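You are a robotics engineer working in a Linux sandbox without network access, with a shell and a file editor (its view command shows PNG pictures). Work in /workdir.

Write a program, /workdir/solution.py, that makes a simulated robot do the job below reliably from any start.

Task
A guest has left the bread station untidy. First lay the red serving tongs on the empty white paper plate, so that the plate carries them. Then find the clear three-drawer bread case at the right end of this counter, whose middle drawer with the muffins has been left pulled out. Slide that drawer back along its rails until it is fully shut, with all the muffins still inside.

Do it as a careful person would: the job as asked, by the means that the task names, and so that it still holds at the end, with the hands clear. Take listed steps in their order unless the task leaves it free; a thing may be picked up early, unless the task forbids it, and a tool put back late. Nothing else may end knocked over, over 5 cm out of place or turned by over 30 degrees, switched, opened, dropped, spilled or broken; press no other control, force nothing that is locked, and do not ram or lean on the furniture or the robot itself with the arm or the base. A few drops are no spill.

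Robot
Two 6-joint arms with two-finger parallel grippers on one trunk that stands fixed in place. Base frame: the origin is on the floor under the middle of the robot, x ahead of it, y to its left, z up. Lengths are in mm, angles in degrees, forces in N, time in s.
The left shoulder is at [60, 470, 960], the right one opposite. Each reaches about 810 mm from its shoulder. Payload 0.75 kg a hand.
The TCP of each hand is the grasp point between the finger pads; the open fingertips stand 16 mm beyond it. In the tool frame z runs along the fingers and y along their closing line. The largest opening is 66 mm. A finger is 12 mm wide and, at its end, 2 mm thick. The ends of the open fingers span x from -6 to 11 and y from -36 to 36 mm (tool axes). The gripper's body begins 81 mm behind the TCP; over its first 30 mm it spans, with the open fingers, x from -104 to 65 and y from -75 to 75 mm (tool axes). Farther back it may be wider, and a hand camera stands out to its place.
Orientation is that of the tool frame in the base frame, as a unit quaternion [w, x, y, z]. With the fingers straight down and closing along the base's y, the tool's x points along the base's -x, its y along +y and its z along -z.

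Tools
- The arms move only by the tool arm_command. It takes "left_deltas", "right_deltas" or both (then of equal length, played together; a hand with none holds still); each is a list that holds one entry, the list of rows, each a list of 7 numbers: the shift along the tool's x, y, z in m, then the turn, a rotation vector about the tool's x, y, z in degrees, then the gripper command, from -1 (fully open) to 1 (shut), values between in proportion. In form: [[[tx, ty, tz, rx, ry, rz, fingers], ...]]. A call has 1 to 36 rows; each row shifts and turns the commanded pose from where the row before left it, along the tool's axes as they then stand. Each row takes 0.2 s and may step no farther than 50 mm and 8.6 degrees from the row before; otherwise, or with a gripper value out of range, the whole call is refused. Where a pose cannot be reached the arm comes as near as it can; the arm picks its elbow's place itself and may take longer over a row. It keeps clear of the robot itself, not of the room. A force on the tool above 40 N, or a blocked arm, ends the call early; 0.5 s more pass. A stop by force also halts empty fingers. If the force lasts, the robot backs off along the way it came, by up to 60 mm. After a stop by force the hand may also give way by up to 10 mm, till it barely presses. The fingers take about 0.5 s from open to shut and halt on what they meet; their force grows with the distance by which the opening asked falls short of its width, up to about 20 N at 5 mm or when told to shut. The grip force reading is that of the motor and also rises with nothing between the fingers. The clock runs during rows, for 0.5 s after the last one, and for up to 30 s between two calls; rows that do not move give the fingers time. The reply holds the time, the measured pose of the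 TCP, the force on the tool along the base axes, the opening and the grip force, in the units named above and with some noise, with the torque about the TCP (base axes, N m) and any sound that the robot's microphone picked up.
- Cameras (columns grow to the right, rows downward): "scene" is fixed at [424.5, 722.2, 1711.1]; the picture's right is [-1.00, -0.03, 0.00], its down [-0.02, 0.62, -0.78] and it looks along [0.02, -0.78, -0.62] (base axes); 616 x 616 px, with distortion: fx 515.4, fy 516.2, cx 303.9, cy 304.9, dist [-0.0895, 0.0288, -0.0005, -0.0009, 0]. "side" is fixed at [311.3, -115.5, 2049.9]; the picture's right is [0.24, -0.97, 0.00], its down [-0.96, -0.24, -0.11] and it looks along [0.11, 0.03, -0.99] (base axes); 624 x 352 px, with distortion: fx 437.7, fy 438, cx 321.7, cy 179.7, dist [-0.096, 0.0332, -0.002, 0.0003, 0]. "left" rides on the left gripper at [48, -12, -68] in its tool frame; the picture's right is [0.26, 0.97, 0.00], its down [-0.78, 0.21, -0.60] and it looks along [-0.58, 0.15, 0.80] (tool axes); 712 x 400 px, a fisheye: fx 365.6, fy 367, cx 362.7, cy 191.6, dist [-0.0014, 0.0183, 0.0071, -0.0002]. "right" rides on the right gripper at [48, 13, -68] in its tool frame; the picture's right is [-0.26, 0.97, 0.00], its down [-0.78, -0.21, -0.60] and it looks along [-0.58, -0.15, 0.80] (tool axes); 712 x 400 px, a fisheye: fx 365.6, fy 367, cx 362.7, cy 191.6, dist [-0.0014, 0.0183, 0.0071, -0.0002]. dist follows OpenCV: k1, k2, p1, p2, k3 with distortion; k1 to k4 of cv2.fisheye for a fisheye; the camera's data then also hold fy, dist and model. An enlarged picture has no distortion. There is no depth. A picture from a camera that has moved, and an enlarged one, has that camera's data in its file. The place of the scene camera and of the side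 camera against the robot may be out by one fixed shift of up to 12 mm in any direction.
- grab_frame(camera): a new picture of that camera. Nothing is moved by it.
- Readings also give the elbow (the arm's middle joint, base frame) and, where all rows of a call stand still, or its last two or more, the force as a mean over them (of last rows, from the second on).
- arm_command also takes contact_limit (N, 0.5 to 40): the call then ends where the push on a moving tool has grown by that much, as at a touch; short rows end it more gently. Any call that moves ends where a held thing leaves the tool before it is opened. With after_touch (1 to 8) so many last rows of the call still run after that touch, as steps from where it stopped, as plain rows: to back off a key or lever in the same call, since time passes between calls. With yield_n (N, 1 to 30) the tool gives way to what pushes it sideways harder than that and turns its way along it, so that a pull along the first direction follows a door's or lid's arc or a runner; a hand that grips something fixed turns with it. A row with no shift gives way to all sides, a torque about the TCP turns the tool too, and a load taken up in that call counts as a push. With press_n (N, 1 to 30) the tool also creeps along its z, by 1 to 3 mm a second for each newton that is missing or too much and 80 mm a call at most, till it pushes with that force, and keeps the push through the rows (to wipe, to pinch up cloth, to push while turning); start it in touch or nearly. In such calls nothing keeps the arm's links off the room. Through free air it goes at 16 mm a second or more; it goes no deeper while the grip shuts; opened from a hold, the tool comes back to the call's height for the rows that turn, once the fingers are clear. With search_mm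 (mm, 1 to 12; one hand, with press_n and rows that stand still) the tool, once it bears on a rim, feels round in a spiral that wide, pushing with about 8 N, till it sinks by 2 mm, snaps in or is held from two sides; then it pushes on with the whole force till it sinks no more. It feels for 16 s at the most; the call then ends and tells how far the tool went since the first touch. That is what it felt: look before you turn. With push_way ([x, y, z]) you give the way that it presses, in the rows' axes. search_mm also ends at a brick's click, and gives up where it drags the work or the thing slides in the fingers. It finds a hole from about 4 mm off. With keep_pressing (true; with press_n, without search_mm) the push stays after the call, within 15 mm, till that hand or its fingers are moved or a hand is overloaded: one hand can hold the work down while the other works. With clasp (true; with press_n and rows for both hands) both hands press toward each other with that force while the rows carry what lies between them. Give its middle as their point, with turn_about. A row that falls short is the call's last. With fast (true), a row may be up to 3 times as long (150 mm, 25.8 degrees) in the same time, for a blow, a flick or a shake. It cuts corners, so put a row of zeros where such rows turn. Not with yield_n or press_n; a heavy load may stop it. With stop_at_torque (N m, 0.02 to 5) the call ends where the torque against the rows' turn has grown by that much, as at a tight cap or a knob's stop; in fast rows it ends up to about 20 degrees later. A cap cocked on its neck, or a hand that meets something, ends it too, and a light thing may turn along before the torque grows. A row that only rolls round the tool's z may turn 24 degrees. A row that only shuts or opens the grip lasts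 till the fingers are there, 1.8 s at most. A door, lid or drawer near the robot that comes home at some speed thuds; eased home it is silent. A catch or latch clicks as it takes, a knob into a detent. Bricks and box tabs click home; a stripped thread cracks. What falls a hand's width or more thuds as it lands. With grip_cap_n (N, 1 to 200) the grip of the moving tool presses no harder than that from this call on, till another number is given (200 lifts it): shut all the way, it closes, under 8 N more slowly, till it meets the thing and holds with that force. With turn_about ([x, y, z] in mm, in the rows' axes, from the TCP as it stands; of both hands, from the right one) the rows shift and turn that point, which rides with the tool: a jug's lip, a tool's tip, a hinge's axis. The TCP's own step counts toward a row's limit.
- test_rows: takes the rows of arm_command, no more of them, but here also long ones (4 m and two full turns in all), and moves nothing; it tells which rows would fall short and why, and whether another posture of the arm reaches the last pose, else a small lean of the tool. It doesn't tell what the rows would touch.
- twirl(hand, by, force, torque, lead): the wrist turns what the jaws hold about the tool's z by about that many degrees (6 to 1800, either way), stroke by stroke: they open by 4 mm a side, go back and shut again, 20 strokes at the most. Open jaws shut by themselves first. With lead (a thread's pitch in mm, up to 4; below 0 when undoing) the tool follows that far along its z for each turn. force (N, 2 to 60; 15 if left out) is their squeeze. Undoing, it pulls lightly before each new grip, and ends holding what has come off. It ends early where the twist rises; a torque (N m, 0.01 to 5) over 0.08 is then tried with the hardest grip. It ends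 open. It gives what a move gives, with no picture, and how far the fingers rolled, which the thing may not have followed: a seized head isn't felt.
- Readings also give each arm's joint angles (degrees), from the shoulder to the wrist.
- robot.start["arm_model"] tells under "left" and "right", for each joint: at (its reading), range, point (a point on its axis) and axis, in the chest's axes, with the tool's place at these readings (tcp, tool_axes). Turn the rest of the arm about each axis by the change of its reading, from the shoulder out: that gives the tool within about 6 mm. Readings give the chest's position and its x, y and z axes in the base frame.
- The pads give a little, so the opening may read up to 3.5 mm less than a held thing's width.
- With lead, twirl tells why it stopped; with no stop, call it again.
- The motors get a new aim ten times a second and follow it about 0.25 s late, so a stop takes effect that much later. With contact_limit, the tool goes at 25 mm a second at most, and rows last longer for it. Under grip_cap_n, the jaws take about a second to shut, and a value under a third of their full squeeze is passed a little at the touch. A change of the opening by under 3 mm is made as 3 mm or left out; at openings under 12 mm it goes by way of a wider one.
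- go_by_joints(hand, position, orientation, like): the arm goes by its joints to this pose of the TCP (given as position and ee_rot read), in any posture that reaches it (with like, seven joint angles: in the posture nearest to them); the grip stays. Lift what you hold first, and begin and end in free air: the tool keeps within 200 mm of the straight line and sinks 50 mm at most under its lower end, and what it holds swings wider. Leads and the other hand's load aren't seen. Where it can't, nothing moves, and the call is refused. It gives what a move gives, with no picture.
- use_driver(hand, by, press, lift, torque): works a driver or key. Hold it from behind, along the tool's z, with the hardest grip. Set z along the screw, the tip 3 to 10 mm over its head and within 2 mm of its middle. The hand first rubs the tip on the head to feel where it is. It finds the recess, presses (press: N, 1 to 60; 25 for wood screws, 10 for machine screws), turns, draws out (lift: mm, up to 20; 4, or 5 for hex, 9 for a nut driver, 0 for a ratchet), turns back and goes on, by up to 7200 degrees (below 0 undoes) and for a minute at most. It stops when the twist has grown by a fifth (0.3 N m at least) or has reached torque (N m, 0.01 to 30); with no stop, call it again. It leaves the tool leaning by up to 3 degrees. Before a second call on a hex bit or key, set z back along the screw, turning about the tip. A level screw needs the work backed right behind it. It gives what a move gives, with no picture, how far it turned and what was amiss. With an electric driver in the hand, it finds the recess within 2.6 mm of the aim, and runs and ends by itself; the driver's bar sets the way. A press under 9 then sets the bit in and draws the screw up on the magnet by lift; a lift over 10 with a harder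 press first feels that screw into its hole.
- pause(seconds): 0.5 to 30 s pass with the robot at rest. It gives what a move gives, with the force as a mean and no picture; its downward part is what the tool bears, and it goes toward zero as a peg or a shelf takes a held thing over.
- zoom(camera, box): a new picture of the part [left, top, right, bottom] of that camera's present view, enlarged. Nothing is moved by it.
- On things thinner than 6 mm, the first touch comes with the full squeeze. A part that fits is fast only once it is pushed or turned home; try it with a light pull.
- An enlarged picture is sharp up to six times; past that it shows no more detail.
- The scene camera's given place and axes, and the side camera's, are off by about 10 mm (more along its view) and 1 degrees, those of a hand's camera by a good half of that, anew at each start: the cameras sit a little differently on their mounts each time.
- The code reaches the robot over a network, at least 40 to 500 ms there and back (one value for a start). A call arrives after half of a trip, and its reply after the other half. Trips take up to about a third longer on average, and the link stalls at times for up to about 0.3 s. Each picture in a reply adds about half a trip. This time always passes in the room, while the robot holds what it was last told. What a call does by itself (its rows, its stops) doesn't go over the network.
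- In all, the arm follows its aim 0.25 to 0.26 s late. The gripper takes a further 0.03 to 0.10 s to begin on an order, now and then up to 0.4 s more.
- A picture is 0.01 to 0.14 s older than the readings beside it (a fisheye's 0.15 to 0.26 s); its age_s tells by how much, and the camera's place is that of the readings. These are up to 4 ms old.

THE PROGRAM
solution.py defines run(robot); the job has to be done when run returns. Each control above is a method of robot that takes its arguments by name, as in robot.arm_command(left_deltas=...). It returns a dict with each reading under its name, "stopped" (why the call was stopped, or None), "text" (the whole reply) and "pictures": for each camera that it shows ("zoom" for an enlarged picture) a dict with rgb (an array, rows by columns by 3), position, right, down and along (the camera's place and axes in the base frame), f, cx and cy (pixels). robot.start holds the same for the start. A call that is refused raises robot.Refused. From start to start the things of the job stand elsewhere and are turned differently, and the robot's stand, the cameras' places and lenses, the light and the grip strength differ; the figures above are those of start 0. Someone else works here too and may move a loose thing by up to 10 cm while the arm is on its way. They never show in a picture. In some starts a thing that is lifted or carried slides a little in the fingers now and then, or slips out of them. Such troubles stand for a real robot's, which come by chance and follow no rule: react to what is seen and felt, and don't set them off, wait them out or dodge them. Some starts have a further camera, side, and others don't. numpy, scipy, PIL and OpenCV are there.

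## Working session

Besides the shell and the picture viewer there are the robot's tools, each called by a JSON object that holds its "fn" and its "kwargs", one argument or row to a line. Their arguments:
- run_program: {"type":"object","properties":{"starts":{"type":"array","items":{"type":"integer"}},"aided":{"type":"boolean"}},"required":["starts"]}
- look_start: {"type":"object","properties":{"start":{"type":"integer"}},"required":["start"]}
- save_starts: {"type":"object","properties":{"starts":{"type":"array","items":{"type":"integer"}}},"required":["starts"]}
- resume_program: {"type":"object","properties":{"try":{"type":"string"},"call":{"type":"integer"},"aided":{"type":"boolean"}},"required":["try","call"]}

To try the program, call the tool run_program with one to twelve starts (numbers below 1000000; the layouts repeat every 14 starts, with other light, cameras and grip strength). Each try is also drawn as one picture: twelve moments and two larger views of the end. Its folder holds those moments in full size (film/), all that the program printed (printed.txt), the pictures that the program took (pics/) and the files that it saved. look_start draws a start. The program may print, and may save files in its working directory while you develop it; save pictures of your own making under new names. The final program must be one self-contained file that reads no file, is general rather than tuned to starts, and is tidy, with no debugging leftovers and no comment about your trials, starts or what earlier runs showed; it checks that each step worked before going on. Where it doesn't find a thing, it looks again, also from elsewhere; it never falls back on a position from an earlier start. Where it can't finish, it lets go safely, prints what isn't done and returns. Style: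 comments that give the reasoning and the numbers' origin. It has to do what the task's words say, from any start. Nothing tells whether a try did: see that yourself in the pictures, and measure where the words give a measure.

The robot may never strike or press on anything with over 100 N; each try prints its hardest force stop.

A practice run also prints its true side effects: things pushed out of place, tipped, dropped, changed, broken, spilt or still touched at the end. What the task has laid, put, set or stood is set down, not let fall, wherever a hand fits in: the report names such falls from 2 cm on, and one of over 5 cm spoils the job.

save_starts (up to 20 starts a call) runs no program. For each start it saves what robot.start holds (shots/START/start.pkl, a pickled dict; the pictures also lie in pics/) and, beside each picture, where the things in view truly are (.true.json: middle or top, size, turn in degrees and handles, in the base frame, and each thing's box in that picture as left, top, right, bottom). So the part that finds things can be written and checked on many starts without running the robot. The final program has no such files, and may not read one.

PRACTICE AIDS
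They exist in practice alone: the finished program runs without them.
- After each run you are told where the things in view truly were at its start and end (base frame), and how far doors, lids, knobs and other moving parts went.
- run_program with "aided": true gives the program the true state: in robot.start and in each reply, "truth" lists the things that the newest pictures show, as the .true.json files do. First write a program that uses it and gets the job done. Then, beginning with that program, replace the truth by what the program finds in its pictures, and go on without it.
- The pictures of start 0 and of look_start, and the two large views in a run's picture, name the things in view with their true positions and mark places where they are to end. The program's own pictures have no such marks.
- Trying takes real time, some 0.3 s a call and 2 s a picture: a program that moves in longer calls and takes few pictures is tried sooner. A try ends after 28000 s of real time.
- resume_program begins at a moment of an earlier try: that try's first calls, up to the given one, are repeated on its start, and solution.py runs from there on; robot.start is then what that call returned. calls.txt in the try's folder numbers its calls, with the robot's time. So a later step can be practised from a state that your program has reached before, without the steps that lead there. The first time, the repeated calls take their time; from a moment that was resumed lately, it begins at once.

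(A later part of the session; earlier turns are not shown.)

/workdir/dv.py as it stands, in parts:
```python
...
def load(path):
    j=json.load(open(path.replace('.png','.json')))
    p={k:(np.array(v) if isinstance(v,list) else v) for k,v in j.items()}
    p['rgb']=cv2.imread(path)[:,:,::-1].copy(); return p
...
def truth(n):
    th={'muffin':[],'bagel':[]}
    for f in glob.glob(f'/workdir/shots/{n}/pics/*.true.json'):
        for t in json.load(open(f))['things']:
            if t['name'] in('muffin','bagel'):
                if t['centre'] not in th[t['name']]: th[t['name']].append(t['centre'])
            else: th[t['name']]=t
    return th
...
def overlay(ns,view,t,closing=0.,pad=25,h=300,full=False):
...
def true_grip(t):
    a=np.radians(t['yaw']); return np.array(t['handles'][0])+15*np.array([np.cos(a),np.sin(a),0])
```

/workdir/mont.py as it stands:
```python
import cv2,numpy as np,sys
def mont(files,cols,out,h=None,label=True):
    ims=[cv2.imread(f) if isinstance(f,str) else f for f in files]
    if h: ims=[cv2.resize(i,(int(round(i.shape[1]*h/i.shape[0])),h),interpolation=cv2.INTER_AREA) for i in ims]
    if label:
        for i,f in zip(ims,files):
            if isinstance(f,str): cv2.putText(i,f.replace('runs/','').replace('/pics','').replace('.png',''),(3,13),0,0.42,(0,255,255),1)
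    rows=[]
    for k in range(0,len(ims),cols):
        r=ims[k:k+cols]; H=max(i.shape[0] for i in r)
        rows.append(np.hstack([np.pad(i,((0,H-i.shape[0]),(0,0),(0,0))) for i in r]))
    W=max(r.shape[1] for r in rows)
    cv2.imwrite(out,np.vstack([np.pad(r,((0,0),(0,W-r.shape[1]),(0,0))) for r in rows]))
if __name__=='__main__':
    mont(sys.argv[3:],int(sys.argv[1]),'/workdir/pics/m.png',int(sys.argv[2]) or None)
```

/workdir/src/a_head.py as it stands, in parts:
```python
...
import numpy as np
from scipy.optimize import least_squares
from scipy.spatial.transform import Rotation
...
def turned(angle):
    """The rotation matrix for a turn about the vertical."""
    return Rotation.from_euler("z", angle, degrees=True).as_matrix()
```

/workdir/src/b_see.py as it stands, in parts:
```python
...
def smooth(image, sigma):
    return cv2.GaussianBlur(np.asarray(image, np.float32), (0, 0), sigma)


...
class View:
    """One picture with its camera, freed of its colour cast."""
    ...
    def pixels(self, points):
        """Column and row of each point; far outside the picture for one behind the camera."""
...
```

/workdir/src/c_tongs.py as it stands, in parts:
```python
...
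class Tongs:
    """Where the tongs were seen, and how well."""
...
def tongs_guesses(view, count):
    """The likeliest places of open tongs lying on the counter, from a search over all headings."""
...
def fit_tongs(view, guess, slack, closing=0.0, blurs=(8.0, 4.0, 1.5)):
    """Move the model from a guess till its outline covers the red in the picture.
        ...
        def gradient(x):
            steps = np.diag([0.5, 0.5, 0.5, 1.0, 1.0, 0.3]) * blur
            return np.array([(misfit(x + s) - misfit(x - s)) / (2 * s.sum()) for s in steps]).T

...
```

```bash
cd /workdir/src; cat > d_mount.py <<'E'
# ---------------------------------------------------------------------------------------------
# The hand camera's true place

# The outline of an open finger's end as the hand camera sees it, in the tool frame: a point on its
# outer edge, the tip's two corners, a point on its inner edge. The other finger mirrors it in y.
FINGER_OUTLINE = np.array([[12.6, 40.7, -2.0], [8.7, 33.4, 16.0], [-1.0, 33.0, 16.0], [-4.4, 33.0, -3.0]])


def mount_error(view, position, axes):
    """(score, shift in the tool frame) of the hand camera against its given place.

    It is off by 5 to 10 mm, most of the room the tongs have between the fingers. The shift that
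    lays the open fingers' outline on the edges in the picture takes that out.
    """
    points, tangents = [], []
    for side in (1, -1):
        corners = FINGER_OUTLINE * [1, side, 1]
        for a, b in zip(corners, corners[1:]):
            points += list(np.linspace(a, b, 9)[1:-1])
            tangents += [side * (b - a) / np.linalg.norm(b - a)] * 7
    points, tangents = position + np.array(points) @ axes.T, np.array(tangents) @ axes.T
    along = view.pixels(points + tangents) - view.pixels(points)
    along /= np.linalg.norm(along, axis=1, keepdims=True)

    shift = np.zeros(3)
    for step, count, blur in ((1.25, 13, 2.5), (0.3, 5, 1.0)):
        gy, gx = np.gradient(smooth(np.log(view.light + 0.1), blur))
        scale = 1.0 / np.sqrt(gx ** 2 + gy ** 2 + (0.15 / blur) ** 2)   # any clear edge counts alike
        steps = np.arange(-count, count + 1) * step
        shifts = shift + np.stack(np.meshgrid(steps, steps, steps), axis=-1).reshape(-1, 3)
        column, row = np.clip(view.pixels(points - (shifts @ axes.T)[:, None]), 0, view.size - 1).transpose(2, 0, 1)
        across = [map_coordinates(g * scale, [row, column], order=1) for g in (gx, gy)]
        score = (across[1] * along[:, 0] - across[0] * along[:, 1]).mean(axis=1)
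        shift = shifts[np.argmax(score)]
    return float(score.max()), shift


E
sed -i 's/^from scipy.optimize import least_squares/from scipy.ndimage import map_coordinates\nfrom scipy.optimize import least_squares/' a_head.py
cd ..; cat > t9.py <<'E'
from dv import *
from mont import mont
import time
exec(''.join(open('src/'+f).read() for f in('a_head.py','b_see.py','c_tongs.py','d_mount.py')))
np.set_printoptions(precision=1,suppress=True,linewidth=200)
L=pickle.load(open('runs/004_start0/log.pkl','rb')); G=true_grip(truth(0)['roll tongs']); ims=[]
for e in L:
    if e['cam']!='left' or e['w']<60 or e['tag']=='away': continue
    v=View(e['pic']); t0=time.time(); sc,sh=mount_error(v,e['p'],e['R']); v.origin+=e['R']@sh
    g=tongs_guesses(v,1)[0]
    f=fit_tongs(v,Tongs(G,turned(-165)),(30,15,4,8))
    print(e['tag'],'%.2f'%sc,sh,'guess',g.place-G,g.heading,'fit m %.2f s %.2f'%(f.match,f.seen),f.place-G,Rotation.from_matrix(f.axes@turned(165)).as_rotvec(degrees=True),'tcp',e['p']-G,'%.1f'%(time.time()-t0))
    ims.append(overlay(globals(),v,f,full=True,h=330))
mont(ims[:6],3,'pics/m.png')
E
python3 t9.py
```

```text
look0 0.80 [ 1.2 -3.5 -3.5] guess [-12.5  17.9   0. ] -160.0 fit m 0.98 s 0.63 [ -8.   18.8 -14.1] [-0.9  2.6  6.1] tcp [-106.5    5.7  199.6] 3.2
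pre150 0.75 [ 1.2 -2.8 -3.1] guess [-8.5 13.9  0. ] -156.0 fit m 0.99 s 0.52 [ 17.5  27.6 -17.5] [-6.3  2.5  7.9] tcp [-66.5 -18.2 114.3] 3.3
pre100 0.72 [ 0.9 -2.8 -3.1] guess [-6.5 11.9  0. ] -156.0 fit m 1.00 s 0.46 [ 8.3 20.  -9.3] [-4.6  2.3  8. ] tcp [-40.9 -12.1  86.6] 3.3
pre60 0.77 [ 1.2 -2.8 -3.1] guess [ 1.5 13.9  0. ] -156.0 fit m 1.00 s 0.47 [ 9.1 18.5 -6.4] [-5.4  1.2  8. ] tcp [-20.5  -4.1  50.4] 3.2
above 0.78 [ 1.2 -2.8 -3.1] guess [ 7.5 11.9  0. ] -156.0 fit m 1.00 s 0.42 [ 2.2  9.4 -2.1] [-3.   2.4  8.1] tcp [12.3  4.7 35.7] 3.2
down5 0.55 [ 1.6 -2.8 -3.7] guess [13.5 15.9  0. ] -156.0 fit m 1.00 s 0.47 [ 6.2 12.7 -2.1] [-4.2  0.7  8.1] tcp [15.5  3.3 10.7] 3.2
down 0.44 [ 2.5 -3.1 -7.2] guess [19.5 17.9  0. ] -156.0 fit m 0.99 s 0.49 [1.9 9.9 0.7] [-4.8  0.2  7.3] tcp [17.9  2.   1.5] 3.0
```

View /workdir/pics/m.png

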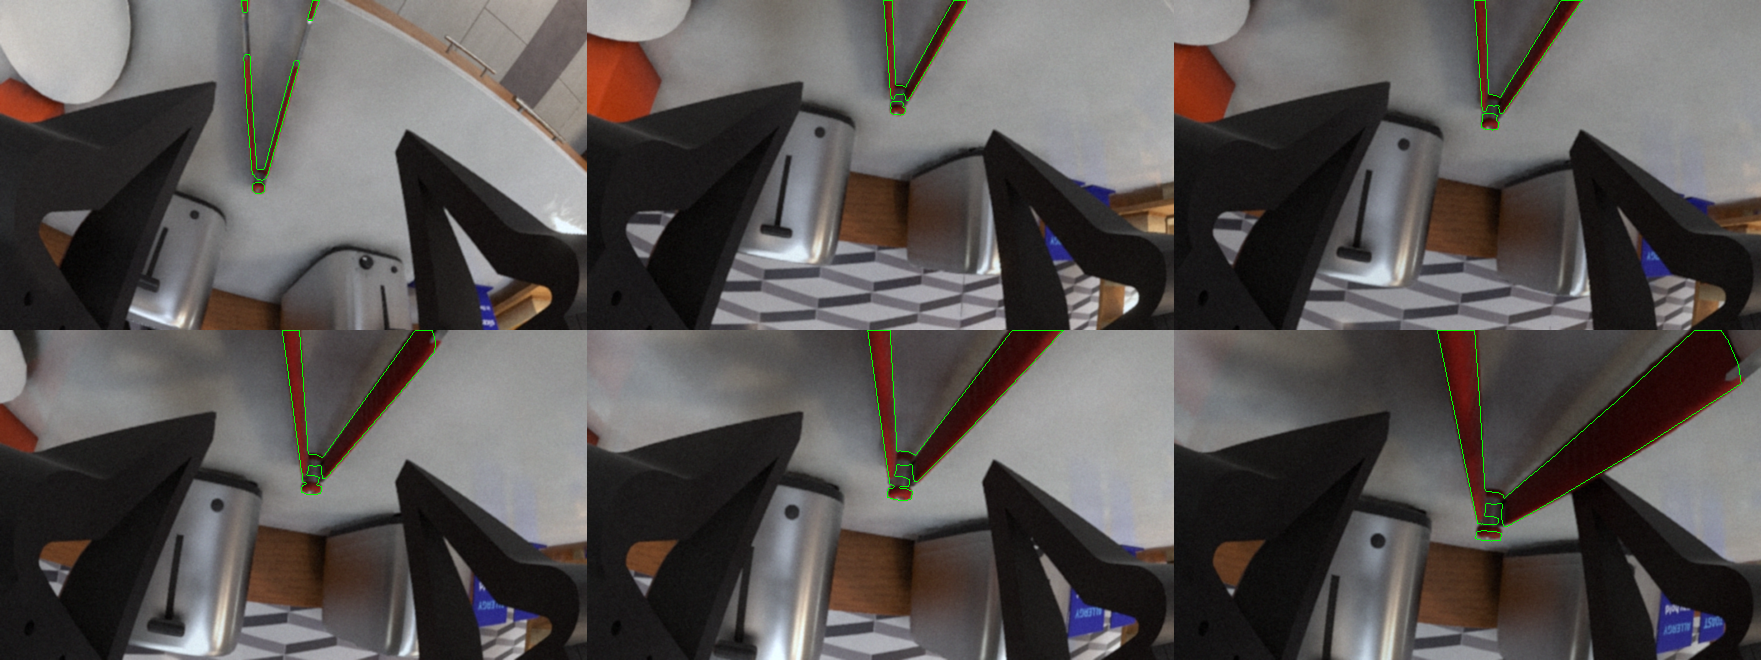

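```bash
cd /workdir && ls -la . src runs && cat src/a_head.py src/b_see.py
```

```text
.:
total 88
drwxr-xr-x  7 agent agent 4096 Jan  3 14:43 .
drwxr-xr-x 22 root  root  4096 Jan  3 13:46 ..
-rw-r--r--  1 agent agent 2639 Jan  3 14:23 base.py
-rw-r--r--  1 agent agent 2864 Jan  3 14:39 dv.py
-rw-r--r--  1 agent agent 1290 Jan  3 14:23 ex.py
-rw-r--r--  1 agent agent  863 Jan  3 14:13 mont.py
drwxr-xr-x  2 agent agent 4096 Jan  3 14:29 pics
drwxr-xr-x  5 agent agent 4096 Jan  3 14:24 runs
drwxr-xr-x 42 agent agent 4096 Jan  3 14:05 shots
-rw-r--r--  1 agent agent 3929 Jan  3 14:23 solution.py
drwxr-xr-x  2 agent agent 4096 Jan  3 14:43 src
drwxr-xr-x  3 agent agent 4096 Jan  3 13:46 start0
-rw-r--r--  1 agent agent  663 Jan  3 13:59 summ.py
-rw-r--r--  1 agent agent 1926 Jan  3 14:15 t1.py
-rw-r--r--  1 agent agent  337 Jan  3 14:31 t2.py
-rw-r--r--  1 agent agent  817 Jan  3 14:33 t3.py
-rw-r--r--  1 agent agent 1540 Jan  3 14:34 t4.py
-rw-r--r--  1 agent agent  664 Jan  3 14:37 t5.py
-rw-r--r--  1 agent agent  630 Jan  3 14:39 t6.py
-rw-r--r--  1 agent agent 1638 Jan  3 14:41 t7.py
-rw-r--r--  1 agent agent 2606 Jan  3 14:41 t8.py
-rw-r--r--  1 agent agent  855 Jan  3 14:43 t9.py

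runs:
total 20
drwxr-xr-x 5 agent agent 4096 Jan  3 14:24 .
drwxr-xr-x 7 agent agent 4096 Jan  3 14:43 ..
drwxr-xr-x 4 agent agent 4096 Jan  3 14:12 003_start0
drwxr-xr-x 4 agent agent 4096 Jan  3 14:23 004_start0
drwxr-xr-x 4 agent agent 4096 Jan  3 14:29 005_start0

src:
total 36
drwxr-xr-x 2 agent agent 4096 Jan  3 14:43 .
drwxr-xr-x 7 agent agent 4096 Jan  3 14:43 ..
-rw-r--r-- 1 agent agent 2275 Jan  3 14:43 a_head.py
-rw-r--r-- 1 agent agent 9074 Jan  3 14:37 b_see.py
-rw-r--r-- 1 agent agent 6236 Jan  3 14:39 c_tongs.py
-rw-r--r-- 1 agent agent 1998 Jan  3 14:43 d_mount.py
"""Tidy the bread station: lay the tongs on the paper plate, then shut the muffin drawer.

Lengths are in mm, angles in degrees, forces in N; positions are in the base frame.

A fixed camera gives the lay of the counter, but is off by 2 to 4 cm as a whole. The hand camera,
calibrated on the fingertips in its own picture, guides the grasp. Where the tongs then are, by
the arm and by the fixed camera, ties the two together for the way to the plate.
"""
from dataclasses import dataclass

import cv2
import numpy as np
from scipy.ndimage import map_coordinates
from scipy.optimize import least_squares
from scipy.spatial.transform import Rotation

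UP = np.array([0.0, 0.0, 1.0])

# Sizes of the station's things, measured in rectified pictures.
COUNTER_Z = 865.0
PLATE_RADIUS = 108.0
PLATE_RIM_Z = COUNTER_Z + 17.0
HOLDER_HALF = 55.0                  # the orange holder behind the plate is square
HOLDER_TOP_Z = COUNTER_Z + 180.0
MUFFIN_Z = COUNTER_Z + 258.0        # where a muffin's cap is widest
MUFFIN_PITCH = (88.0, 92.0)         # between rows (along the rails) and between columns
MUFFIN_RADIUS = 38.0
PANE_AHEAD = 52.0                   # from the front row's middle to the drawer's clear front
HANDLE_Z = COUNTER_Z + 231.0

# The tongs' frame: x runs from the hinge towards the blades, z is up when they lie on their side.
# Its origin is the grip point, near their centre of weight, where they are 42 mm wide and so
# leave 12 mm on either side in the open hand.
HINGE_X = -110.0
TONGS_MIDDLE_X = 11.0
TONGS_Z = COUNTER_Z + 15.0          # they rest on the 30 mm high hinge knobs and blades
TONGS_SPREAD = 7.0                  # each arm swings in by this angle when they are squeezed shut


class Trouble(Exception):
    """A step can't be finished; the message says what isn't done."""


def unit(angle):
    """The level unit vector(s) at this heading."""
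    a = np.radians(angle)
    return np.stack([np.cos(a), np.sin(a), np.zeros_like(a)], axis=-1)


def heading_of(vector):
    return np.degrees(np.arctan2(vector[..., 1], vector[..., 0]))


def wrap(angle):
    return (angle + 180.0) % 360.0 - 180.0


def turned(angle):
    """The rotation matrix for a turn about the vertical."""
    return Rotation.from_euler("z", angle, degrees=True).as_matrix()


# ---------------------------------------------------------------------------------------------
# Pictures

# Things are searched for in plan views: pictures redrawn as seen from straight above, with
# 2 mm cells, over all of the counter that either arm can reach. Rows run along x, columns along y.
CELL = 2.0
PLAN_X = np.arange(200.0, 900.0, CELL)
PLAN_Y = np.arange(-900.0, 800.0, CELL)


def smooth(image, sigma):
    return cv2.GaussianBlur(np.asarray(image, np.float32), (0, 0), sigma)


def ramp(value, low, high):
    """0 at low, 1 at high, even in between."""
    return np.clip((value - low) / (high - low), 0.0, 1.0).astype(np.float32)


class View:
    """One picture with its camera, freed of its colour cast."""

    def __init__(self, picture):
        self.origin = np.array(picture["position"], float)
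        self.axes = np.array([picture[k] for k in ("right", "down", "along")], float)
        self.focal = np.array([picture["f"], picture.get("fy", picture["f"])], float)
        self.centre = np.array([picture["cx"], picture["cy"]], float)
        self.dist = np.array(picture.get("dist", np.zeros(5)), float)
        self.fisheye = picture.get("model") == "fisheye"

        # The bright, nearly colourless pixels are the counter and the plate: make them grey.
        rgb = smooth(picture["rgb"], 0.6) + 1.0
        sample = rgb[::3, ::3].reshape(-1, 3)
        level = sample.mean(axis=1)
        pale = np.ptp(sample, axis=1) < 0.3 * level
        pale &= level >= np.percentile(level[pale] if pale.any() else level, 60)
        grey = sample[pale] if pale.any() else np.full((1, 3), 150.0)
        self.rgb = rgb * np.median(grey.mean(axis=1, keepdims=True) / grey, axis=0).astype(np.float32)
        self.size = np.array(rgb.shape[1::-1])
        self.light = self.rgb.mean(axis=2) / np.float32(np.median(grey))    # 1 on the counter

        r, g, b = cv2.split(self.rgb)
        self.strength = (r - b) / (r + b + 12.0)    # 0 for grey; 12 keeps dark grain out of it
        # The hue stays the same where a thin part blends with grey. It is about 0.03 for the
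        # tongs, 0.24 for the holder, 0.35 for the dark muffins and 0.6 for the light ones.
        self.hue = (g - b) / np.maximum(r - b, 4.0)

    def red(self):
        return ramp(self.strength, 0.12, 0.36) * ramp(self.hue, 0.19, 0.12) * ramp(self.hue, -0.3, -0.15)

    def robot(self):
        """The robot is dark and colourless. What it covers counts as unseen, not as absent."""
        return ramp(self.light, 0.55, 0.42) * ramp(self.strength, 0.25, 0.15)

    def pixels(self, points):
        """Column and row of each point; far outside the picture for one behind the camera."""
        c = (np.asarray(points, float) - self.origin) @ self.axes.T
        off = np.maximum(np.hypot(c[..., 0], c[..., 1]), 1e-9)
        angle = np.arctan2(off, c[..., 2])
        k = self.dist
        if self.fisheye:
            a2 = np.minimum(angle, 1.5) ** 2
            radius = angle * (1 + a2 * (k[0] + a2 * (k[1] + a2 * (k[2] + a2 * k[3]))))
        else:
            # The tangential terms come to a fraction of a pixel and are left out.
            radius = np.tan(np.minimum(angle, 1.4))
            r2 = np.minimum(radius, 1.5) ** 2
            radius = radius * (1 + r2 * (k[0] + r2 * (k[1] + r2 * k[4])))
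        return c[..., :2] * (radius / off)[..., None] * self.focal + self.centre

    def plan(self, z, *images):
        """Plan views of these images on the level z, and which cells the picture covers."""
        x, y = np.meshgrid(PLAN_X, PLAN_Y, indexing="ij")
        uv = self.pixels(np.stack([x, y, np.full_like(x, z)], axis=-1)).astype(np.float32)
        inside = ((uv >= 1) & (uv <= self.size - 2)).all(axis=-1)
        return [cv2.remap(np.asarray(i, np.float32), uv, None, cv2.INTER_LINEAR) * inside
                for i in images] + [inside]


def stencil(half):
    """The x and y offsets of the cells of a square kernel that reaches this far."""
    steps = np.arange(-int(half / CELL), int(half / CELL) + 1) * CELL
    return np.meshgrid(steps, steps, indexing="ij")


def correlate(image, kernel):
    return cv2.filter2D(image, -1, kernel.astype(np.float32), borderType=cv2.BORDER_CONSTANT)


def peak(score, z):
    """The best score of a plan view and its place."""
    i, j = np.unravel_index(np.argmax(score), score.shape)
    return float(score[i, j]), np.array([PLAN_X[i], PLAN_Y[j], z])


def slopes(view, z):
    """Plan views of the direction in which the picture brightens, 1 long at any clear edge."""
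    light, inside = view.plan(z, view.light)
    level = smooth(np.log(light + 0.1), 0.9)
    gx, gy = np.gradient(level)
    # 1.2 % a cell is a little over the grain; the picture's own border is no edge.
    scale = cv2.erode(inside.astype(np.uint8), np.ones((9, 9), np.uint8)) / np.sqrt(gx ** 2 + gy ** 2 + 0.012 ** 2)
    return (gx * scale).astype(np.float32), (gy * scale).astype(np.float32)


def find_plate(view):
    """(score, centre): a circle of the plate's size that is brighter inside than out."""
    gx, gy = slopes(view, PLATE_RIM_Z)
    x, y = stencil(PLATE_RADIUS + 15)
    radius = np.maximum(np.hypot(x, y), 1.0)
    found = []
    for scale in (0.97, 0.985, 1.0, 1.015, 1.03):   # the camera's distance is uncertain by 2 %
        ring = np.exp(-0.5 * ((radius - scale * PLATE_RADIUS) / 1.5) ** 2)
        ring /= ring.sum()
        found.append(peak(-correlate(gx, ring * x / radius) - correlate(gy, ring * y / radius), PLATE_RIM_Z))
    return max(found, key=lambda f: f[0])


def find_edge(view, plate):
    """(score, point, heading) of the counter's front edge; the heading points into the counter.

    It is the long straight line, 4 to 26 cm before the plate's middle, behind which it is brighter.
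    """
    gx, gy = slopes(view, COUNTER_Z)
    depth, along = np.meshgrid(np.arange(-260.0, -40.0, CELL), np.arange(-450.0, 500.0, 5.0), indexing="ij")
    found = []
    for heading in np.arange(-20.0, 20.1, 0.25):
        inward, left = unit(heading), unit(heading + 90)
        p = plate + depth[..., None] * inward + along[..., None] * left
        rows, columns = (p[..., 0] - PLAN_X[0]) / CELL, (p[..., 1] - PLAN_Y[0]) / CELL
        step = cv2.remap(np.float32(gx * inward[0] + gy * inward[1]), np.float32(columns), np.float32(rows),
                         cv2.INTER_LINEAR)
        score = (np.maximum(step, 0) ** 3).mean(axis=1)
        found.append((float(score.max()), plate + depth[np.argmax(score), 0] * inward, float(heading)))
    return max(found, key=lambda f: f[0])


def find_holder(view, plate, heading):
    """(score, foot's centre) of the orange holder: the upright box that best fills the orange."""
    orange = ramp(view.strength, 0.4, 0.55) * ramp(view.hue, 0.33, 0.29) * ramp(view.hue, 0.05, 0.12)
    orange, _ = view.plan(COUNTER_Z, orange)
    # Seen on the counter's level, the box reaches from its foot to the shadow of its top.
    square = np.array([[a, b, 0.0] for a in (-1, 1) for b in (-1, 1)]) @ turned(heading).T * HOLDER_HALF
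    grow = (view.origin[2] - COUNTER_Z) / (view.origin[2] - HOLDER_TOP_Z)
    lean = (plate + 170 * unit(heading) - view.origin) * (grow - 1)
    outline = np.vstack([square, square * grow + lean])[:, :2]
    half = int(np.abs(outline).max() / CELL) + 12
    shape = np.zeros((2 * half + 1, 2 * half + 1), np.uint8)
    cv2.fillConvexPoly(shape, cv2.convexHull(np.int32(outline[:, ::-1] / CELL + half + 0.5)), 1)
    kernel = 2.0 * shape - cv2.dilate(shape, np.ones((17, 17), np.uint8))
    return peak(correlate(orange, kernel / shape.sum()), COUNTER_Z)


def find_muffins(view, heading):
    """(score, middle of the front row, heading of the rails): rows of four, light and dark in turn."""
    baked = ramp(view.strength, 0.13, 0.22) * ramp(view.hue, 0.24, 0.3)
    light, dark, _ = view.plan(MUFFIN_Z, baked * ramp(view.hue, 0.48, 0.56) * ramp(view.light, 0.45, 0.6),
                               baked * ramp(view.hue, 0.5, 0.44) * ramp(view.light, 0.8, 0.65))
    x, y = stencil(280)
    found = []
    for angle in heading + np.arange(-4.0, 4.1, 2.0):
        inward, left = unit(angle), unit(angle + 90)
        u, v = x * inward[0] + y * inward[1], x * left[0] + y * left[1]
        fields = np.zeros((2,) + x.shape)
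        # The case hides the third row from most sides, so it counts for little.
        for row, weight in enumerate((1.0, 0.8, 0.2)):
            for column in range(4):
                cap = np.hypot(u - row * MUFFIN_PITCH[0], v - (column - 1.5) * MUFFIN_PITCH[1]) < MUFFIN_RADIUS
                fields[(row + column) % 2] += weight * cap
        fields /= fields[0].sum()
        for a, b in ((light, dark), (dark, light)):
            # Both kinds must be in their places: bagels or wood alone give no score.
            score = np.minimum(correlate(a - b, fields[0]) - correlate(a, fields[1]) * 0.3,
                               correlate(b - a, fields[1]) - correlate(b, fields[0]) * 0.3)
            found.append(peak(score, MUFFIN_Z) + (float(angle),))
    return max(found, key=lambda f: f[0])
```

```bash
cd /workdir && cat src/c_tongs.py src/d_mount.py && cat base.py dv.py mont.py
```

```text
# ---------------------------------------------------------------------------------------------
# The tongs in a picture

# Sections through an arm's red parts: distance from the hinge, distance from the middle line,
# half thickness and half height. Bare steel lies between the sleeve and the blade.
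SLEEVE = [(19, 7.5, 2.6, 8.5), (55, 11.7, 2.6, 8.3), (91, 16.0, 2.6, 8.0), (127, 20.2, 2.6, 7.8), (163, 24.5, 2.6, 7.5)]
BLADE = [(208, 30.0, 2.0, 4.5), (226, 32.2, 2.5, 11.0), (242, 33.8, 2.5, 14.0), (256, 33.8, 2.0, 10.5), (263, 33.5, 1.0, 3.0)]


def tongs_parts(closing=0.0):
    """The red of the tongs as convex pieces of 16 points each, their arms swung in by closing."""
    ring = unit(np.arange(8) * 45.0 + 22.5)
    parts = []
    for side in (1, -1):
        swing = turned(-side * closing)
        for sections in (SLEEVE, BLADE):
            loops = [np.array([s, side * y, 0]) + ring[:, [2, 0, 1]] * [0, thick, high] / ring[0, 0]
                     for s, y, thick, high in sections]
            parts += [np.vstack(pair) @ swing.T for pair in zip(loops, loops[1:])]
        parts.append(np.vstack([8.3 * ring + [0, 0, side * z] for z in (10.5, 14.5)]))     # hinge knob
    parts.append(np.vstack([7.5 * ring + [-13, 0, z] for z in (-1.5, 1.5)]))               # hanging ring
    return np.array(parts) + [HINGE_X, 0, 0]


@dataclass
class Tongs:
    """Where the tongs were seen, and how well."""
    place: np.ndarray
    axes: np.ndarray
    match: float = 0.0      # overlap of the red that is seen with the red that is expected
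    seen: float = 0.0       # share of their length that is in view and uncovered

    @property
    def heading(self):
        return float(heading_of(self.axes[:, 0]))

    @property
    def middle(self):
        return self.place + TONGS_MIDDLE_X * self.axes[:, 0]


def tongs_guesses(view, count):
    """The likeliest places of open tongs lying on the counter, from a search over all headings."""
    red, _ = view.plan(TONGS_Z, smooth(view.red(), 1.0))
    red = np.minimum(smooth(red, 1.5) * 2.5, 1.0)   # thin from above, broad from aside: count both alike
    parts = tongs_parts()
    half = int(175 / CELL)
    found = []
    for heading in np.arange(-180.0, 180.0, 4.0):
        shape = np.zeros((2 * half + 1, 2 * half + 1), np.uint8)
        for part in parts @ turned(heading).T:
            cv2.fillConvexPoly(shape, cv2.convexHull(np.int32(part[:, 1::-1] / CELL + half + 0.5)), 1)
        # Red must lie on the arms and not 12 to 24 mm beside them, as it does in a broad patch.
        away = cv2.distanceTransform(1 - shape, cv2.DIST_L2, 3) * CELL
        beside = (away > 12) & (away < 24)
        found.append(peak(correlate(red, shape / shape.sum() - beside / beside.sum()), TONGS_Z) + (heading,))
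    guesses = []
    for _, place, heading in sorted(found, key=lambda f: -f[0]):
        if all(abs(wrap(heading - g.heading)) > 25 or np.linalg.norm(place - g.place) > 40 for g in guesses):
            guesses.append(Tongs(place, turned(heading)))
    return guesses[:count]


def fit_tongs(view, guess, slack, closing=0.0, blurs=(8.0, 4.0, 1.5)):
    """Move the model from a guess till its outline covers the red in the picture.

    slack is how far the guess may be off: (sideways, in height, in tilt, in heading). Both outlines
    are blurred, first much and then little (in mm), which draws the model in from afar.
    """
    parts = tongs_parts(closing)
    red, free = view.red(), 1.0 - view.robot()
    reach = view.focal[0] / np.linalg.norm(guess.place - view.origin)   # pixels a millimetre
    spread = np.array([slack[0], slack[0], slack[1], slack[2], slack[2], slack[3]], float)

    def pose(x):
        return guess.place + x[:3], Rotation.from_rotvec(x[3:], degrees=True).as_matrix() @ guess.axes

    def outline(x, corner, shape, shrink):
        place, axes = pose(x)
        # Drawn twice as fine and then averaged, so that it follows steps of under a pixel.
        canvas = np.zeros((2 * shape[0], 2 * shape[1]), np.uint8)
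        uv = (view.pixels(parts @ axes.T + place) - corner + 0.5) * 2 / shrink - 0.5
        for part in np.int32(np.clip(uv, -4000, 4000) * 16):
            cv2.fillConvexPoly(canvas, cv2.convexHull(part), 255, cv2.LINE_8, 4)
        return cv2.resize(canvas, shape[::-1], interpolation=cv2.INTER_AREA).astype(np.float32) / 255

    x = np.zeros(6)
    for blur in blurs:
        sigma = max(blur * reach, 1.0)
        shrink = max(1, int(sigma / 2))
        place, axes = pose(x)
        uv = view.pixels(parts @ axes.T + place).reshape(-1, 2)
        low = np.clip(uv.min(axis=0) - 3 * sigma - 4, 0, view.size).astype(int)
        cells = (np.clip(uv.max(axis=0) + 3 * sigma + 4, 0, view.size).astype(int) - low) // shrink
        if cells.min() < 4:
            return Tongs(*pose(x))
        window = np.s_[low[1]:low[1] + cells[1] * shrink, low[0]:low[0] + cells[0] * shrink]
        want, known = (cv2.resize(i[window], tuple(cells), interpolation=cv2.INTER_AREA) for i in (red, free))
        # Being off by about the blur costs as much as 30 times the slack would.
        weight = 30.0 / np.sqrt((smooth(want * known, sigma / shrink) ** 2).sum() + 1e-3)

        def misfit(x):
            error = smooth((outline(x, low, want.shape, shrink) - want) * known, sigma / shrink)
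            return np.concatenate([error[::2, ::2].ravel() * 2 * weight, x / spread])

        def gradient(x):
            steps = np.diag([0.5, 0.5, 0.5, 1.0, 1.0, 0.3]) * blur
            return np.array([(misfit(x + s) - misfit(x - s)) / (2 * s.sum()) for s in steps]).T

        x = least_squares(misfit, x, gradient, x_scale=blur, max_nfev=10, ftol=3e-3).x

    drawn = outline(x, low, want.shape, shrink)
    near = cv2.dilate(drawn, np.ones((3, 3), np.uint8), iterations=int(12 * reach / shrink) + 1)
    drawn, want = (smooth(i * known, sigma / shrink) for i in (drawn, want * near))
    match = (drawn * want).sum() / np.sqrt((drawn ** 2).sum() * (want ** 2).sum() + 1e-6)
    place, axes = pose(x)
    uv = view.pixels(parts.mean(axis=1) @ axes.T + place).astype(np.float32)
    seen = cv2.remap(np.maximum(free, red), uv[None], None, cv2.INTER_LINEAR).mean()
    return Tongs(place, axes, float(match), float(seen))


# ---------------------------------------------------------------------------------------------
# The hand camera's true place

# The outline of an open finger's end as the hand camera sees it, in the tool frame: a point on its
# outer edge, the tip's two corners, a point on its inner edge. The other finger mirrors it in y.
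FINGER_OUTLINE = np.array([[12.6, 40.7, -2.0], [8.7, 33.4, 16.0], [-1.0, 33.0, 16.0], [-4.4, 33.0, -3.0]])


def mount_error(view, position, axes):
    """(score, shift in the tool frame) of the hand camera against its given place.

    It is off by 5 to 10 mm, most of the room the tongs have between the fingers. The shift that
    lays the open fingers' outline on the edges in the picture takes that out.
    """
    points, tangents = [], []
    for side in (1, -1):
        corners = FINGER_OUTLINE * [1, side, 1]
        for a, b in zip(corners, corners[1:]):
            points += list(np.linspace(a, b, 9)[1:-1])
            tangents += [side * (b - a) / np.linalg.norm(b - a)] * 7
    points, tangents = position + np.array(points) @ axes.T, np.array(tangents) @ axes.T
    along = view.pixels(points + tangents) - view.pixels(points)
    along /= np.linalg.norm(along, axis=1, keepdims=True)

    shift = np.zeros(3)
    for step, count, blur in ((1.25, 13, 2.5), (0.3, 5, 1.0)):
        gy, gx = np.gradient(smooth(np.log(view.light + 0.1), blur))
        scale = 1.0 / np.sqrt(gx ** 2 + gy ** 2 + (0.15 / blur) ** 2)   # any clear edge counts alike
        steps = np.arange(-count, count + 1) * step
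        shifts = shift + np.stack(np.meshgrid(steps, steps, steps), axis=-1).reshape(-1, 3)
        column, row = np.clip(view.pixels(points - (shifts @ axes.T)[:, None]), 0, view.size - 1).transpose(2, 0, 1)
        across = [map_coordinates(g * scale, [row, column], order=1) for g in (gx, gy)]
        score = (across[1] * along[:, 0] - across[0] * along[:, 1]).mean(axis=1)
        shift = shifts[np.argmax(score)]
    return float(score.max()), shift


import numpy as np, pickle, cv2
from scipy.spatial.transform import Rotation as Rot, Slerp
np.set_printoptions(precision=1,suppress=True,linewidth=200)
Z=np.array([0,0,1.])
def q2m(q): return Rot.from_quat([q[1],q[2],q[3],q[0]]).as_matrix()
def m2q(R):
    q=Rot.from_matrix(R).as_quat(); return [float(q[3]),float(q[0]),float(q[1]),float(q[2])]
def tool(head,tilt,roll=0):
    return (Rot.from_euler('z',head,degrees=True)*Rot.from_euler('y',180-tilt,degrees=True)*Rot.from_euler('z',roll,degrees=True)).as_matrix()
LOG=[]
class Arm:
    def __init__(s,robot,side):
        s.robot=robot; s.side=side; s.g=-1; s.take(robot.start); s.cp=s.p.copy(); s.cR=s.R.copy()
    def take(s,r):
        k=s.side+'_'; s.p=np.array(r[k+'position']); s.R=q2m(r[k+'ee_rot']); s.F=np.array(r[k+'ft_force']); s.w=r[k+'gripper_width']; s.q=np.array(r[k+'joint angles']); s.r=r; s.gf=r[k+'grip_force']
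    def rows(s,p,R,step,turn,hold):
        ang=np.degrees(Rot.from_matrix(s.cR.T@R).magnitude())
        n=max(1,int(np.ceil(max(np.linalg.norm(p-s.cp)/step,ang/turn))))
        sl=Slerp([0,1],Rot.from_matrix([s.cR,R])); out=[]; a,A=s.cp,s.cR
        for k in range(1,n+1):
            b=s.cp+(p-s.cp)*k/n; B=sl(k/n).as_matrix()
            out.append([*map(float,A.T@(b-a)/1000),*map(float,Rot.from_matrix(A.T@B).as_rotvec(degrees=True)),float(s.g)]); a,A=b,B
        return out+[[0,0,0,0,0,0,float(s.g)]]*hold
    def go(s,p,R=None,step=30,turn=7,hold=0,tag='',**kw):
        p=np.array(p,float); R=s.cR if R is None else R
        rows=s.rows(p,R,step,turn,hold)
        for i in range(0,len(rows),36):
            r=s.robot.arm_command(**{s.side+'_deltas':[rows[i:i+36]]},**kw); s.take(r)
            if r['stopped']: break
        s.cp,s.cR=p,R
        s.say(tag)
        return r
    def say(s,tag):
        r=s.r
        extra=[l for l in r['text'].split('\n') if 'joints allow' not in l and not l.startswith(('left_','right_','chest','time_s'))]
        print(tag,'t',r.get('time_s'),'cmd',s.cp,'err',s.p-s.cp,'rot',Rot.from_matrix(s.R@s.cR.T).as_rotvec(degrees=True),'F',s.F,'w',s.w,s.gf,'q',s.q[[0,1,3,4,5,6]],r['stopped'],[e for e in extra if 'joints allow' not in e] or '')
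    def pic(s,tag,cam=None,box=None):
        cam=cam or s.side
        r=s.robot.grab_frame(camera=cam) if box is None else s.robot.zoom(camera=cam,box=box)
        p=list(r['pictures'].values())[0]
        LOG.append(dict(tag=tag,cam=cam,pic=p,p=s.p.copy(),R=s.R.copy(),q=s.q.copy(),w=s.w,truth=r.get('truth') or s.r.get('truth')))
        pickle.dump(LOG,open('log.pkl','wb'))
        return p
def thing(r,name): return [t for t in r['truth'] if t['name']==name][0]
import cv2,numpy as np,json,pickle,glob
def load(path):
    j=json.load(open(path.replace('.png','.json')))
    p={k:(np.array(v) if isinstance(v,list) else v) for k,v in j.items()}
    p['rgb']=cv2.imread(path)[:,:,::-1].copy(); return p
def start(n): return pickle.load(open(f'/workdir/shots/{n}/start.pkl','rb'))
def truth(n):
    th={'muffin':[],'bagel':[]}
    for f in glob.glob(f'/workdir/shots/{n}/pics/*.true.json'):
        for t in json.load(open(f))['things']:
            if t['name'] in('muffin','bagel'):
                if t['centre'] not in th[t['name']]: th[t['name']].append(t['centre'])
            else: th[t['name']]=t
    return th
def project(p,P):
    P=np.asarray(P,float); d=P-p['position']
    c=np.stack([d@p['right'],d@p['down'],d@p['along']],-1)
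    x,y=c[...,0]/c[...,2],c[...,1]/c[...,2]
    if p.get('model')=='fisheye':
        r=np.hypot(c[...,0],c[...,1]); th=np.arctan2(r,c[...,2]); k=p['dist']
        td=th*(1+k[0]*th**2+k[1]*th**4+k[2]*th**6+k[3]*th**8); x,y=c[...,0]*td/r,c[...,1]*td/r
    elif 'dist' in p:
        k1,k2,p1,p2,k3=p['dist']; r2=x*x+y*y; f=1+k1*r2+k2*r2**2+k3*r2**3
        x,y=x*f+2*p1*x*y+p2*(r2+2*x*x),y*f+p1*(r2+2*y*y)+2*p2*x*y
    return np.stack([x*p['f']+p['cx'],y*p.get('fy',p['f'])+p['cy']],-1)
def rays(p,uv):
    uv=np.asarray(uv,float).reshape(-1,1,2); K=np.array([[p['f'],0,p['cx']],[0,p.get('fy',p['f']),p['cy']],[0,0,1]])
    if p.get('model')=='fisheye': n=cv2.fisheye.undistortPoints(uv,K,np.array(p['dist'],float))
    else: n=cv2.undistortPoints(uv,K,np.array(p.get('dist',np.zeros(5)),float))
    n=n.reshape(-1,2); d=p['along']+n[:,:1]*p['right']+n[:,1:]*p['down']
    return d/np.linalg.norm(d,axis=1,keepdims=True)
def station(n):
    t=truth(n); h=np.array(t['muffin drawer']['handles'][0]); v=np.array(t['paper plate']['centre'])[:2]-h[:2]
    a=np.arctan2(v[1],v[0])-np.arctan2(350,48); R=np.array([[np.cos(a),-np.sin(a),0],[np.sin(a),np.cos(a),0],[0,0,1]])
    return np.array([h[0],h[1],0]),R
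def overlay(ns,view,t,closing=0.,pad=25,h=300,full=False):
    im=np.clip(view.rgb,0,255).astype(np.uint8)[:,:,::-1].copy(); uv=view.pixels(ns['tongs_parts'](closing)@t.axes.T+t.place)
    lo=np.clip(uv.reshape(-1,2).min(0)-pad,0,view.size-20).astype(int); hi=np.clip(uv.reshape(-1,2).max(0)+pad,lo+20,view.size).astype(int)
    if full: lo=np.array([0,0]); hi=view.size
    k=min(h/(hi[1]-lo[1]),1.8*h/(hi[0]-lo[0])); im=cv2.resize(im[lo[1]:hi[1],lo[0]:hi[0]],None,fx=k,fy=k,interpolation=cv2.INTER_CUBIC)
    m=np.zeros(im.shape[:2],np.uint8)
    for p in uv: cv2.fillConvexPoly(m,cv2.convexHull(np.int32(np.clip((p-lo+.5)*k-.5,-9000,9000)*16)),255,8,4)
    cv2.drawContours(im,cv2.findContours(m,cv2.RETR_LIST,cv2.CHAIN_APPROX_NONE)[0],-1,(0,255,0),1)
    return im
def true_grip(t):
    a=np.radians(t['yaw']); return np.array(t['handles'][0])+15*np.array([np.cos(a),np.sin(a),0])
import cv2,numpy as np,sys
def mont(files,cols,out,h=None,label=True):
    ims=[cv2.imread(f) if isinstance(f,str) else f for f in files]
    if h: ims=[cv2.resize(i,(int(round(i.shape[1]*h/i.shape[0])),h),interpolation=cv2.INTER_AREA) for i in ims]
    if label:
        for i,f in zip(ims,files):
            if isinstance(f,str): cv2.putText(i,f.replace('runs/','').replace('/pics','').replace('.png',''),(3,13),0,0.42,(0,255,255),1)
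    rows=[]
    for k in range(0,len(ims),cols):
        r=ims[k:k+cols]; H=max(i.shape[0] for i in r)
        rows.append(np.hstack([np.pad(i,((0,H-i.shape[0]),(0,0),(0,0))) for i in r]))
    W=max(r.shape[1] for r in rows)
    cv2.imwrite(out,np.vstack([np.pad(r,((0,0),(0,W-r.shape[1]),(0,0))) for r in rows]))
if __name__=='__main__':
    mont(sys.argv[3:],int(sys.argv[1]),'/workdir/pics/m.png',int(sys.argv[2]) or None)
```

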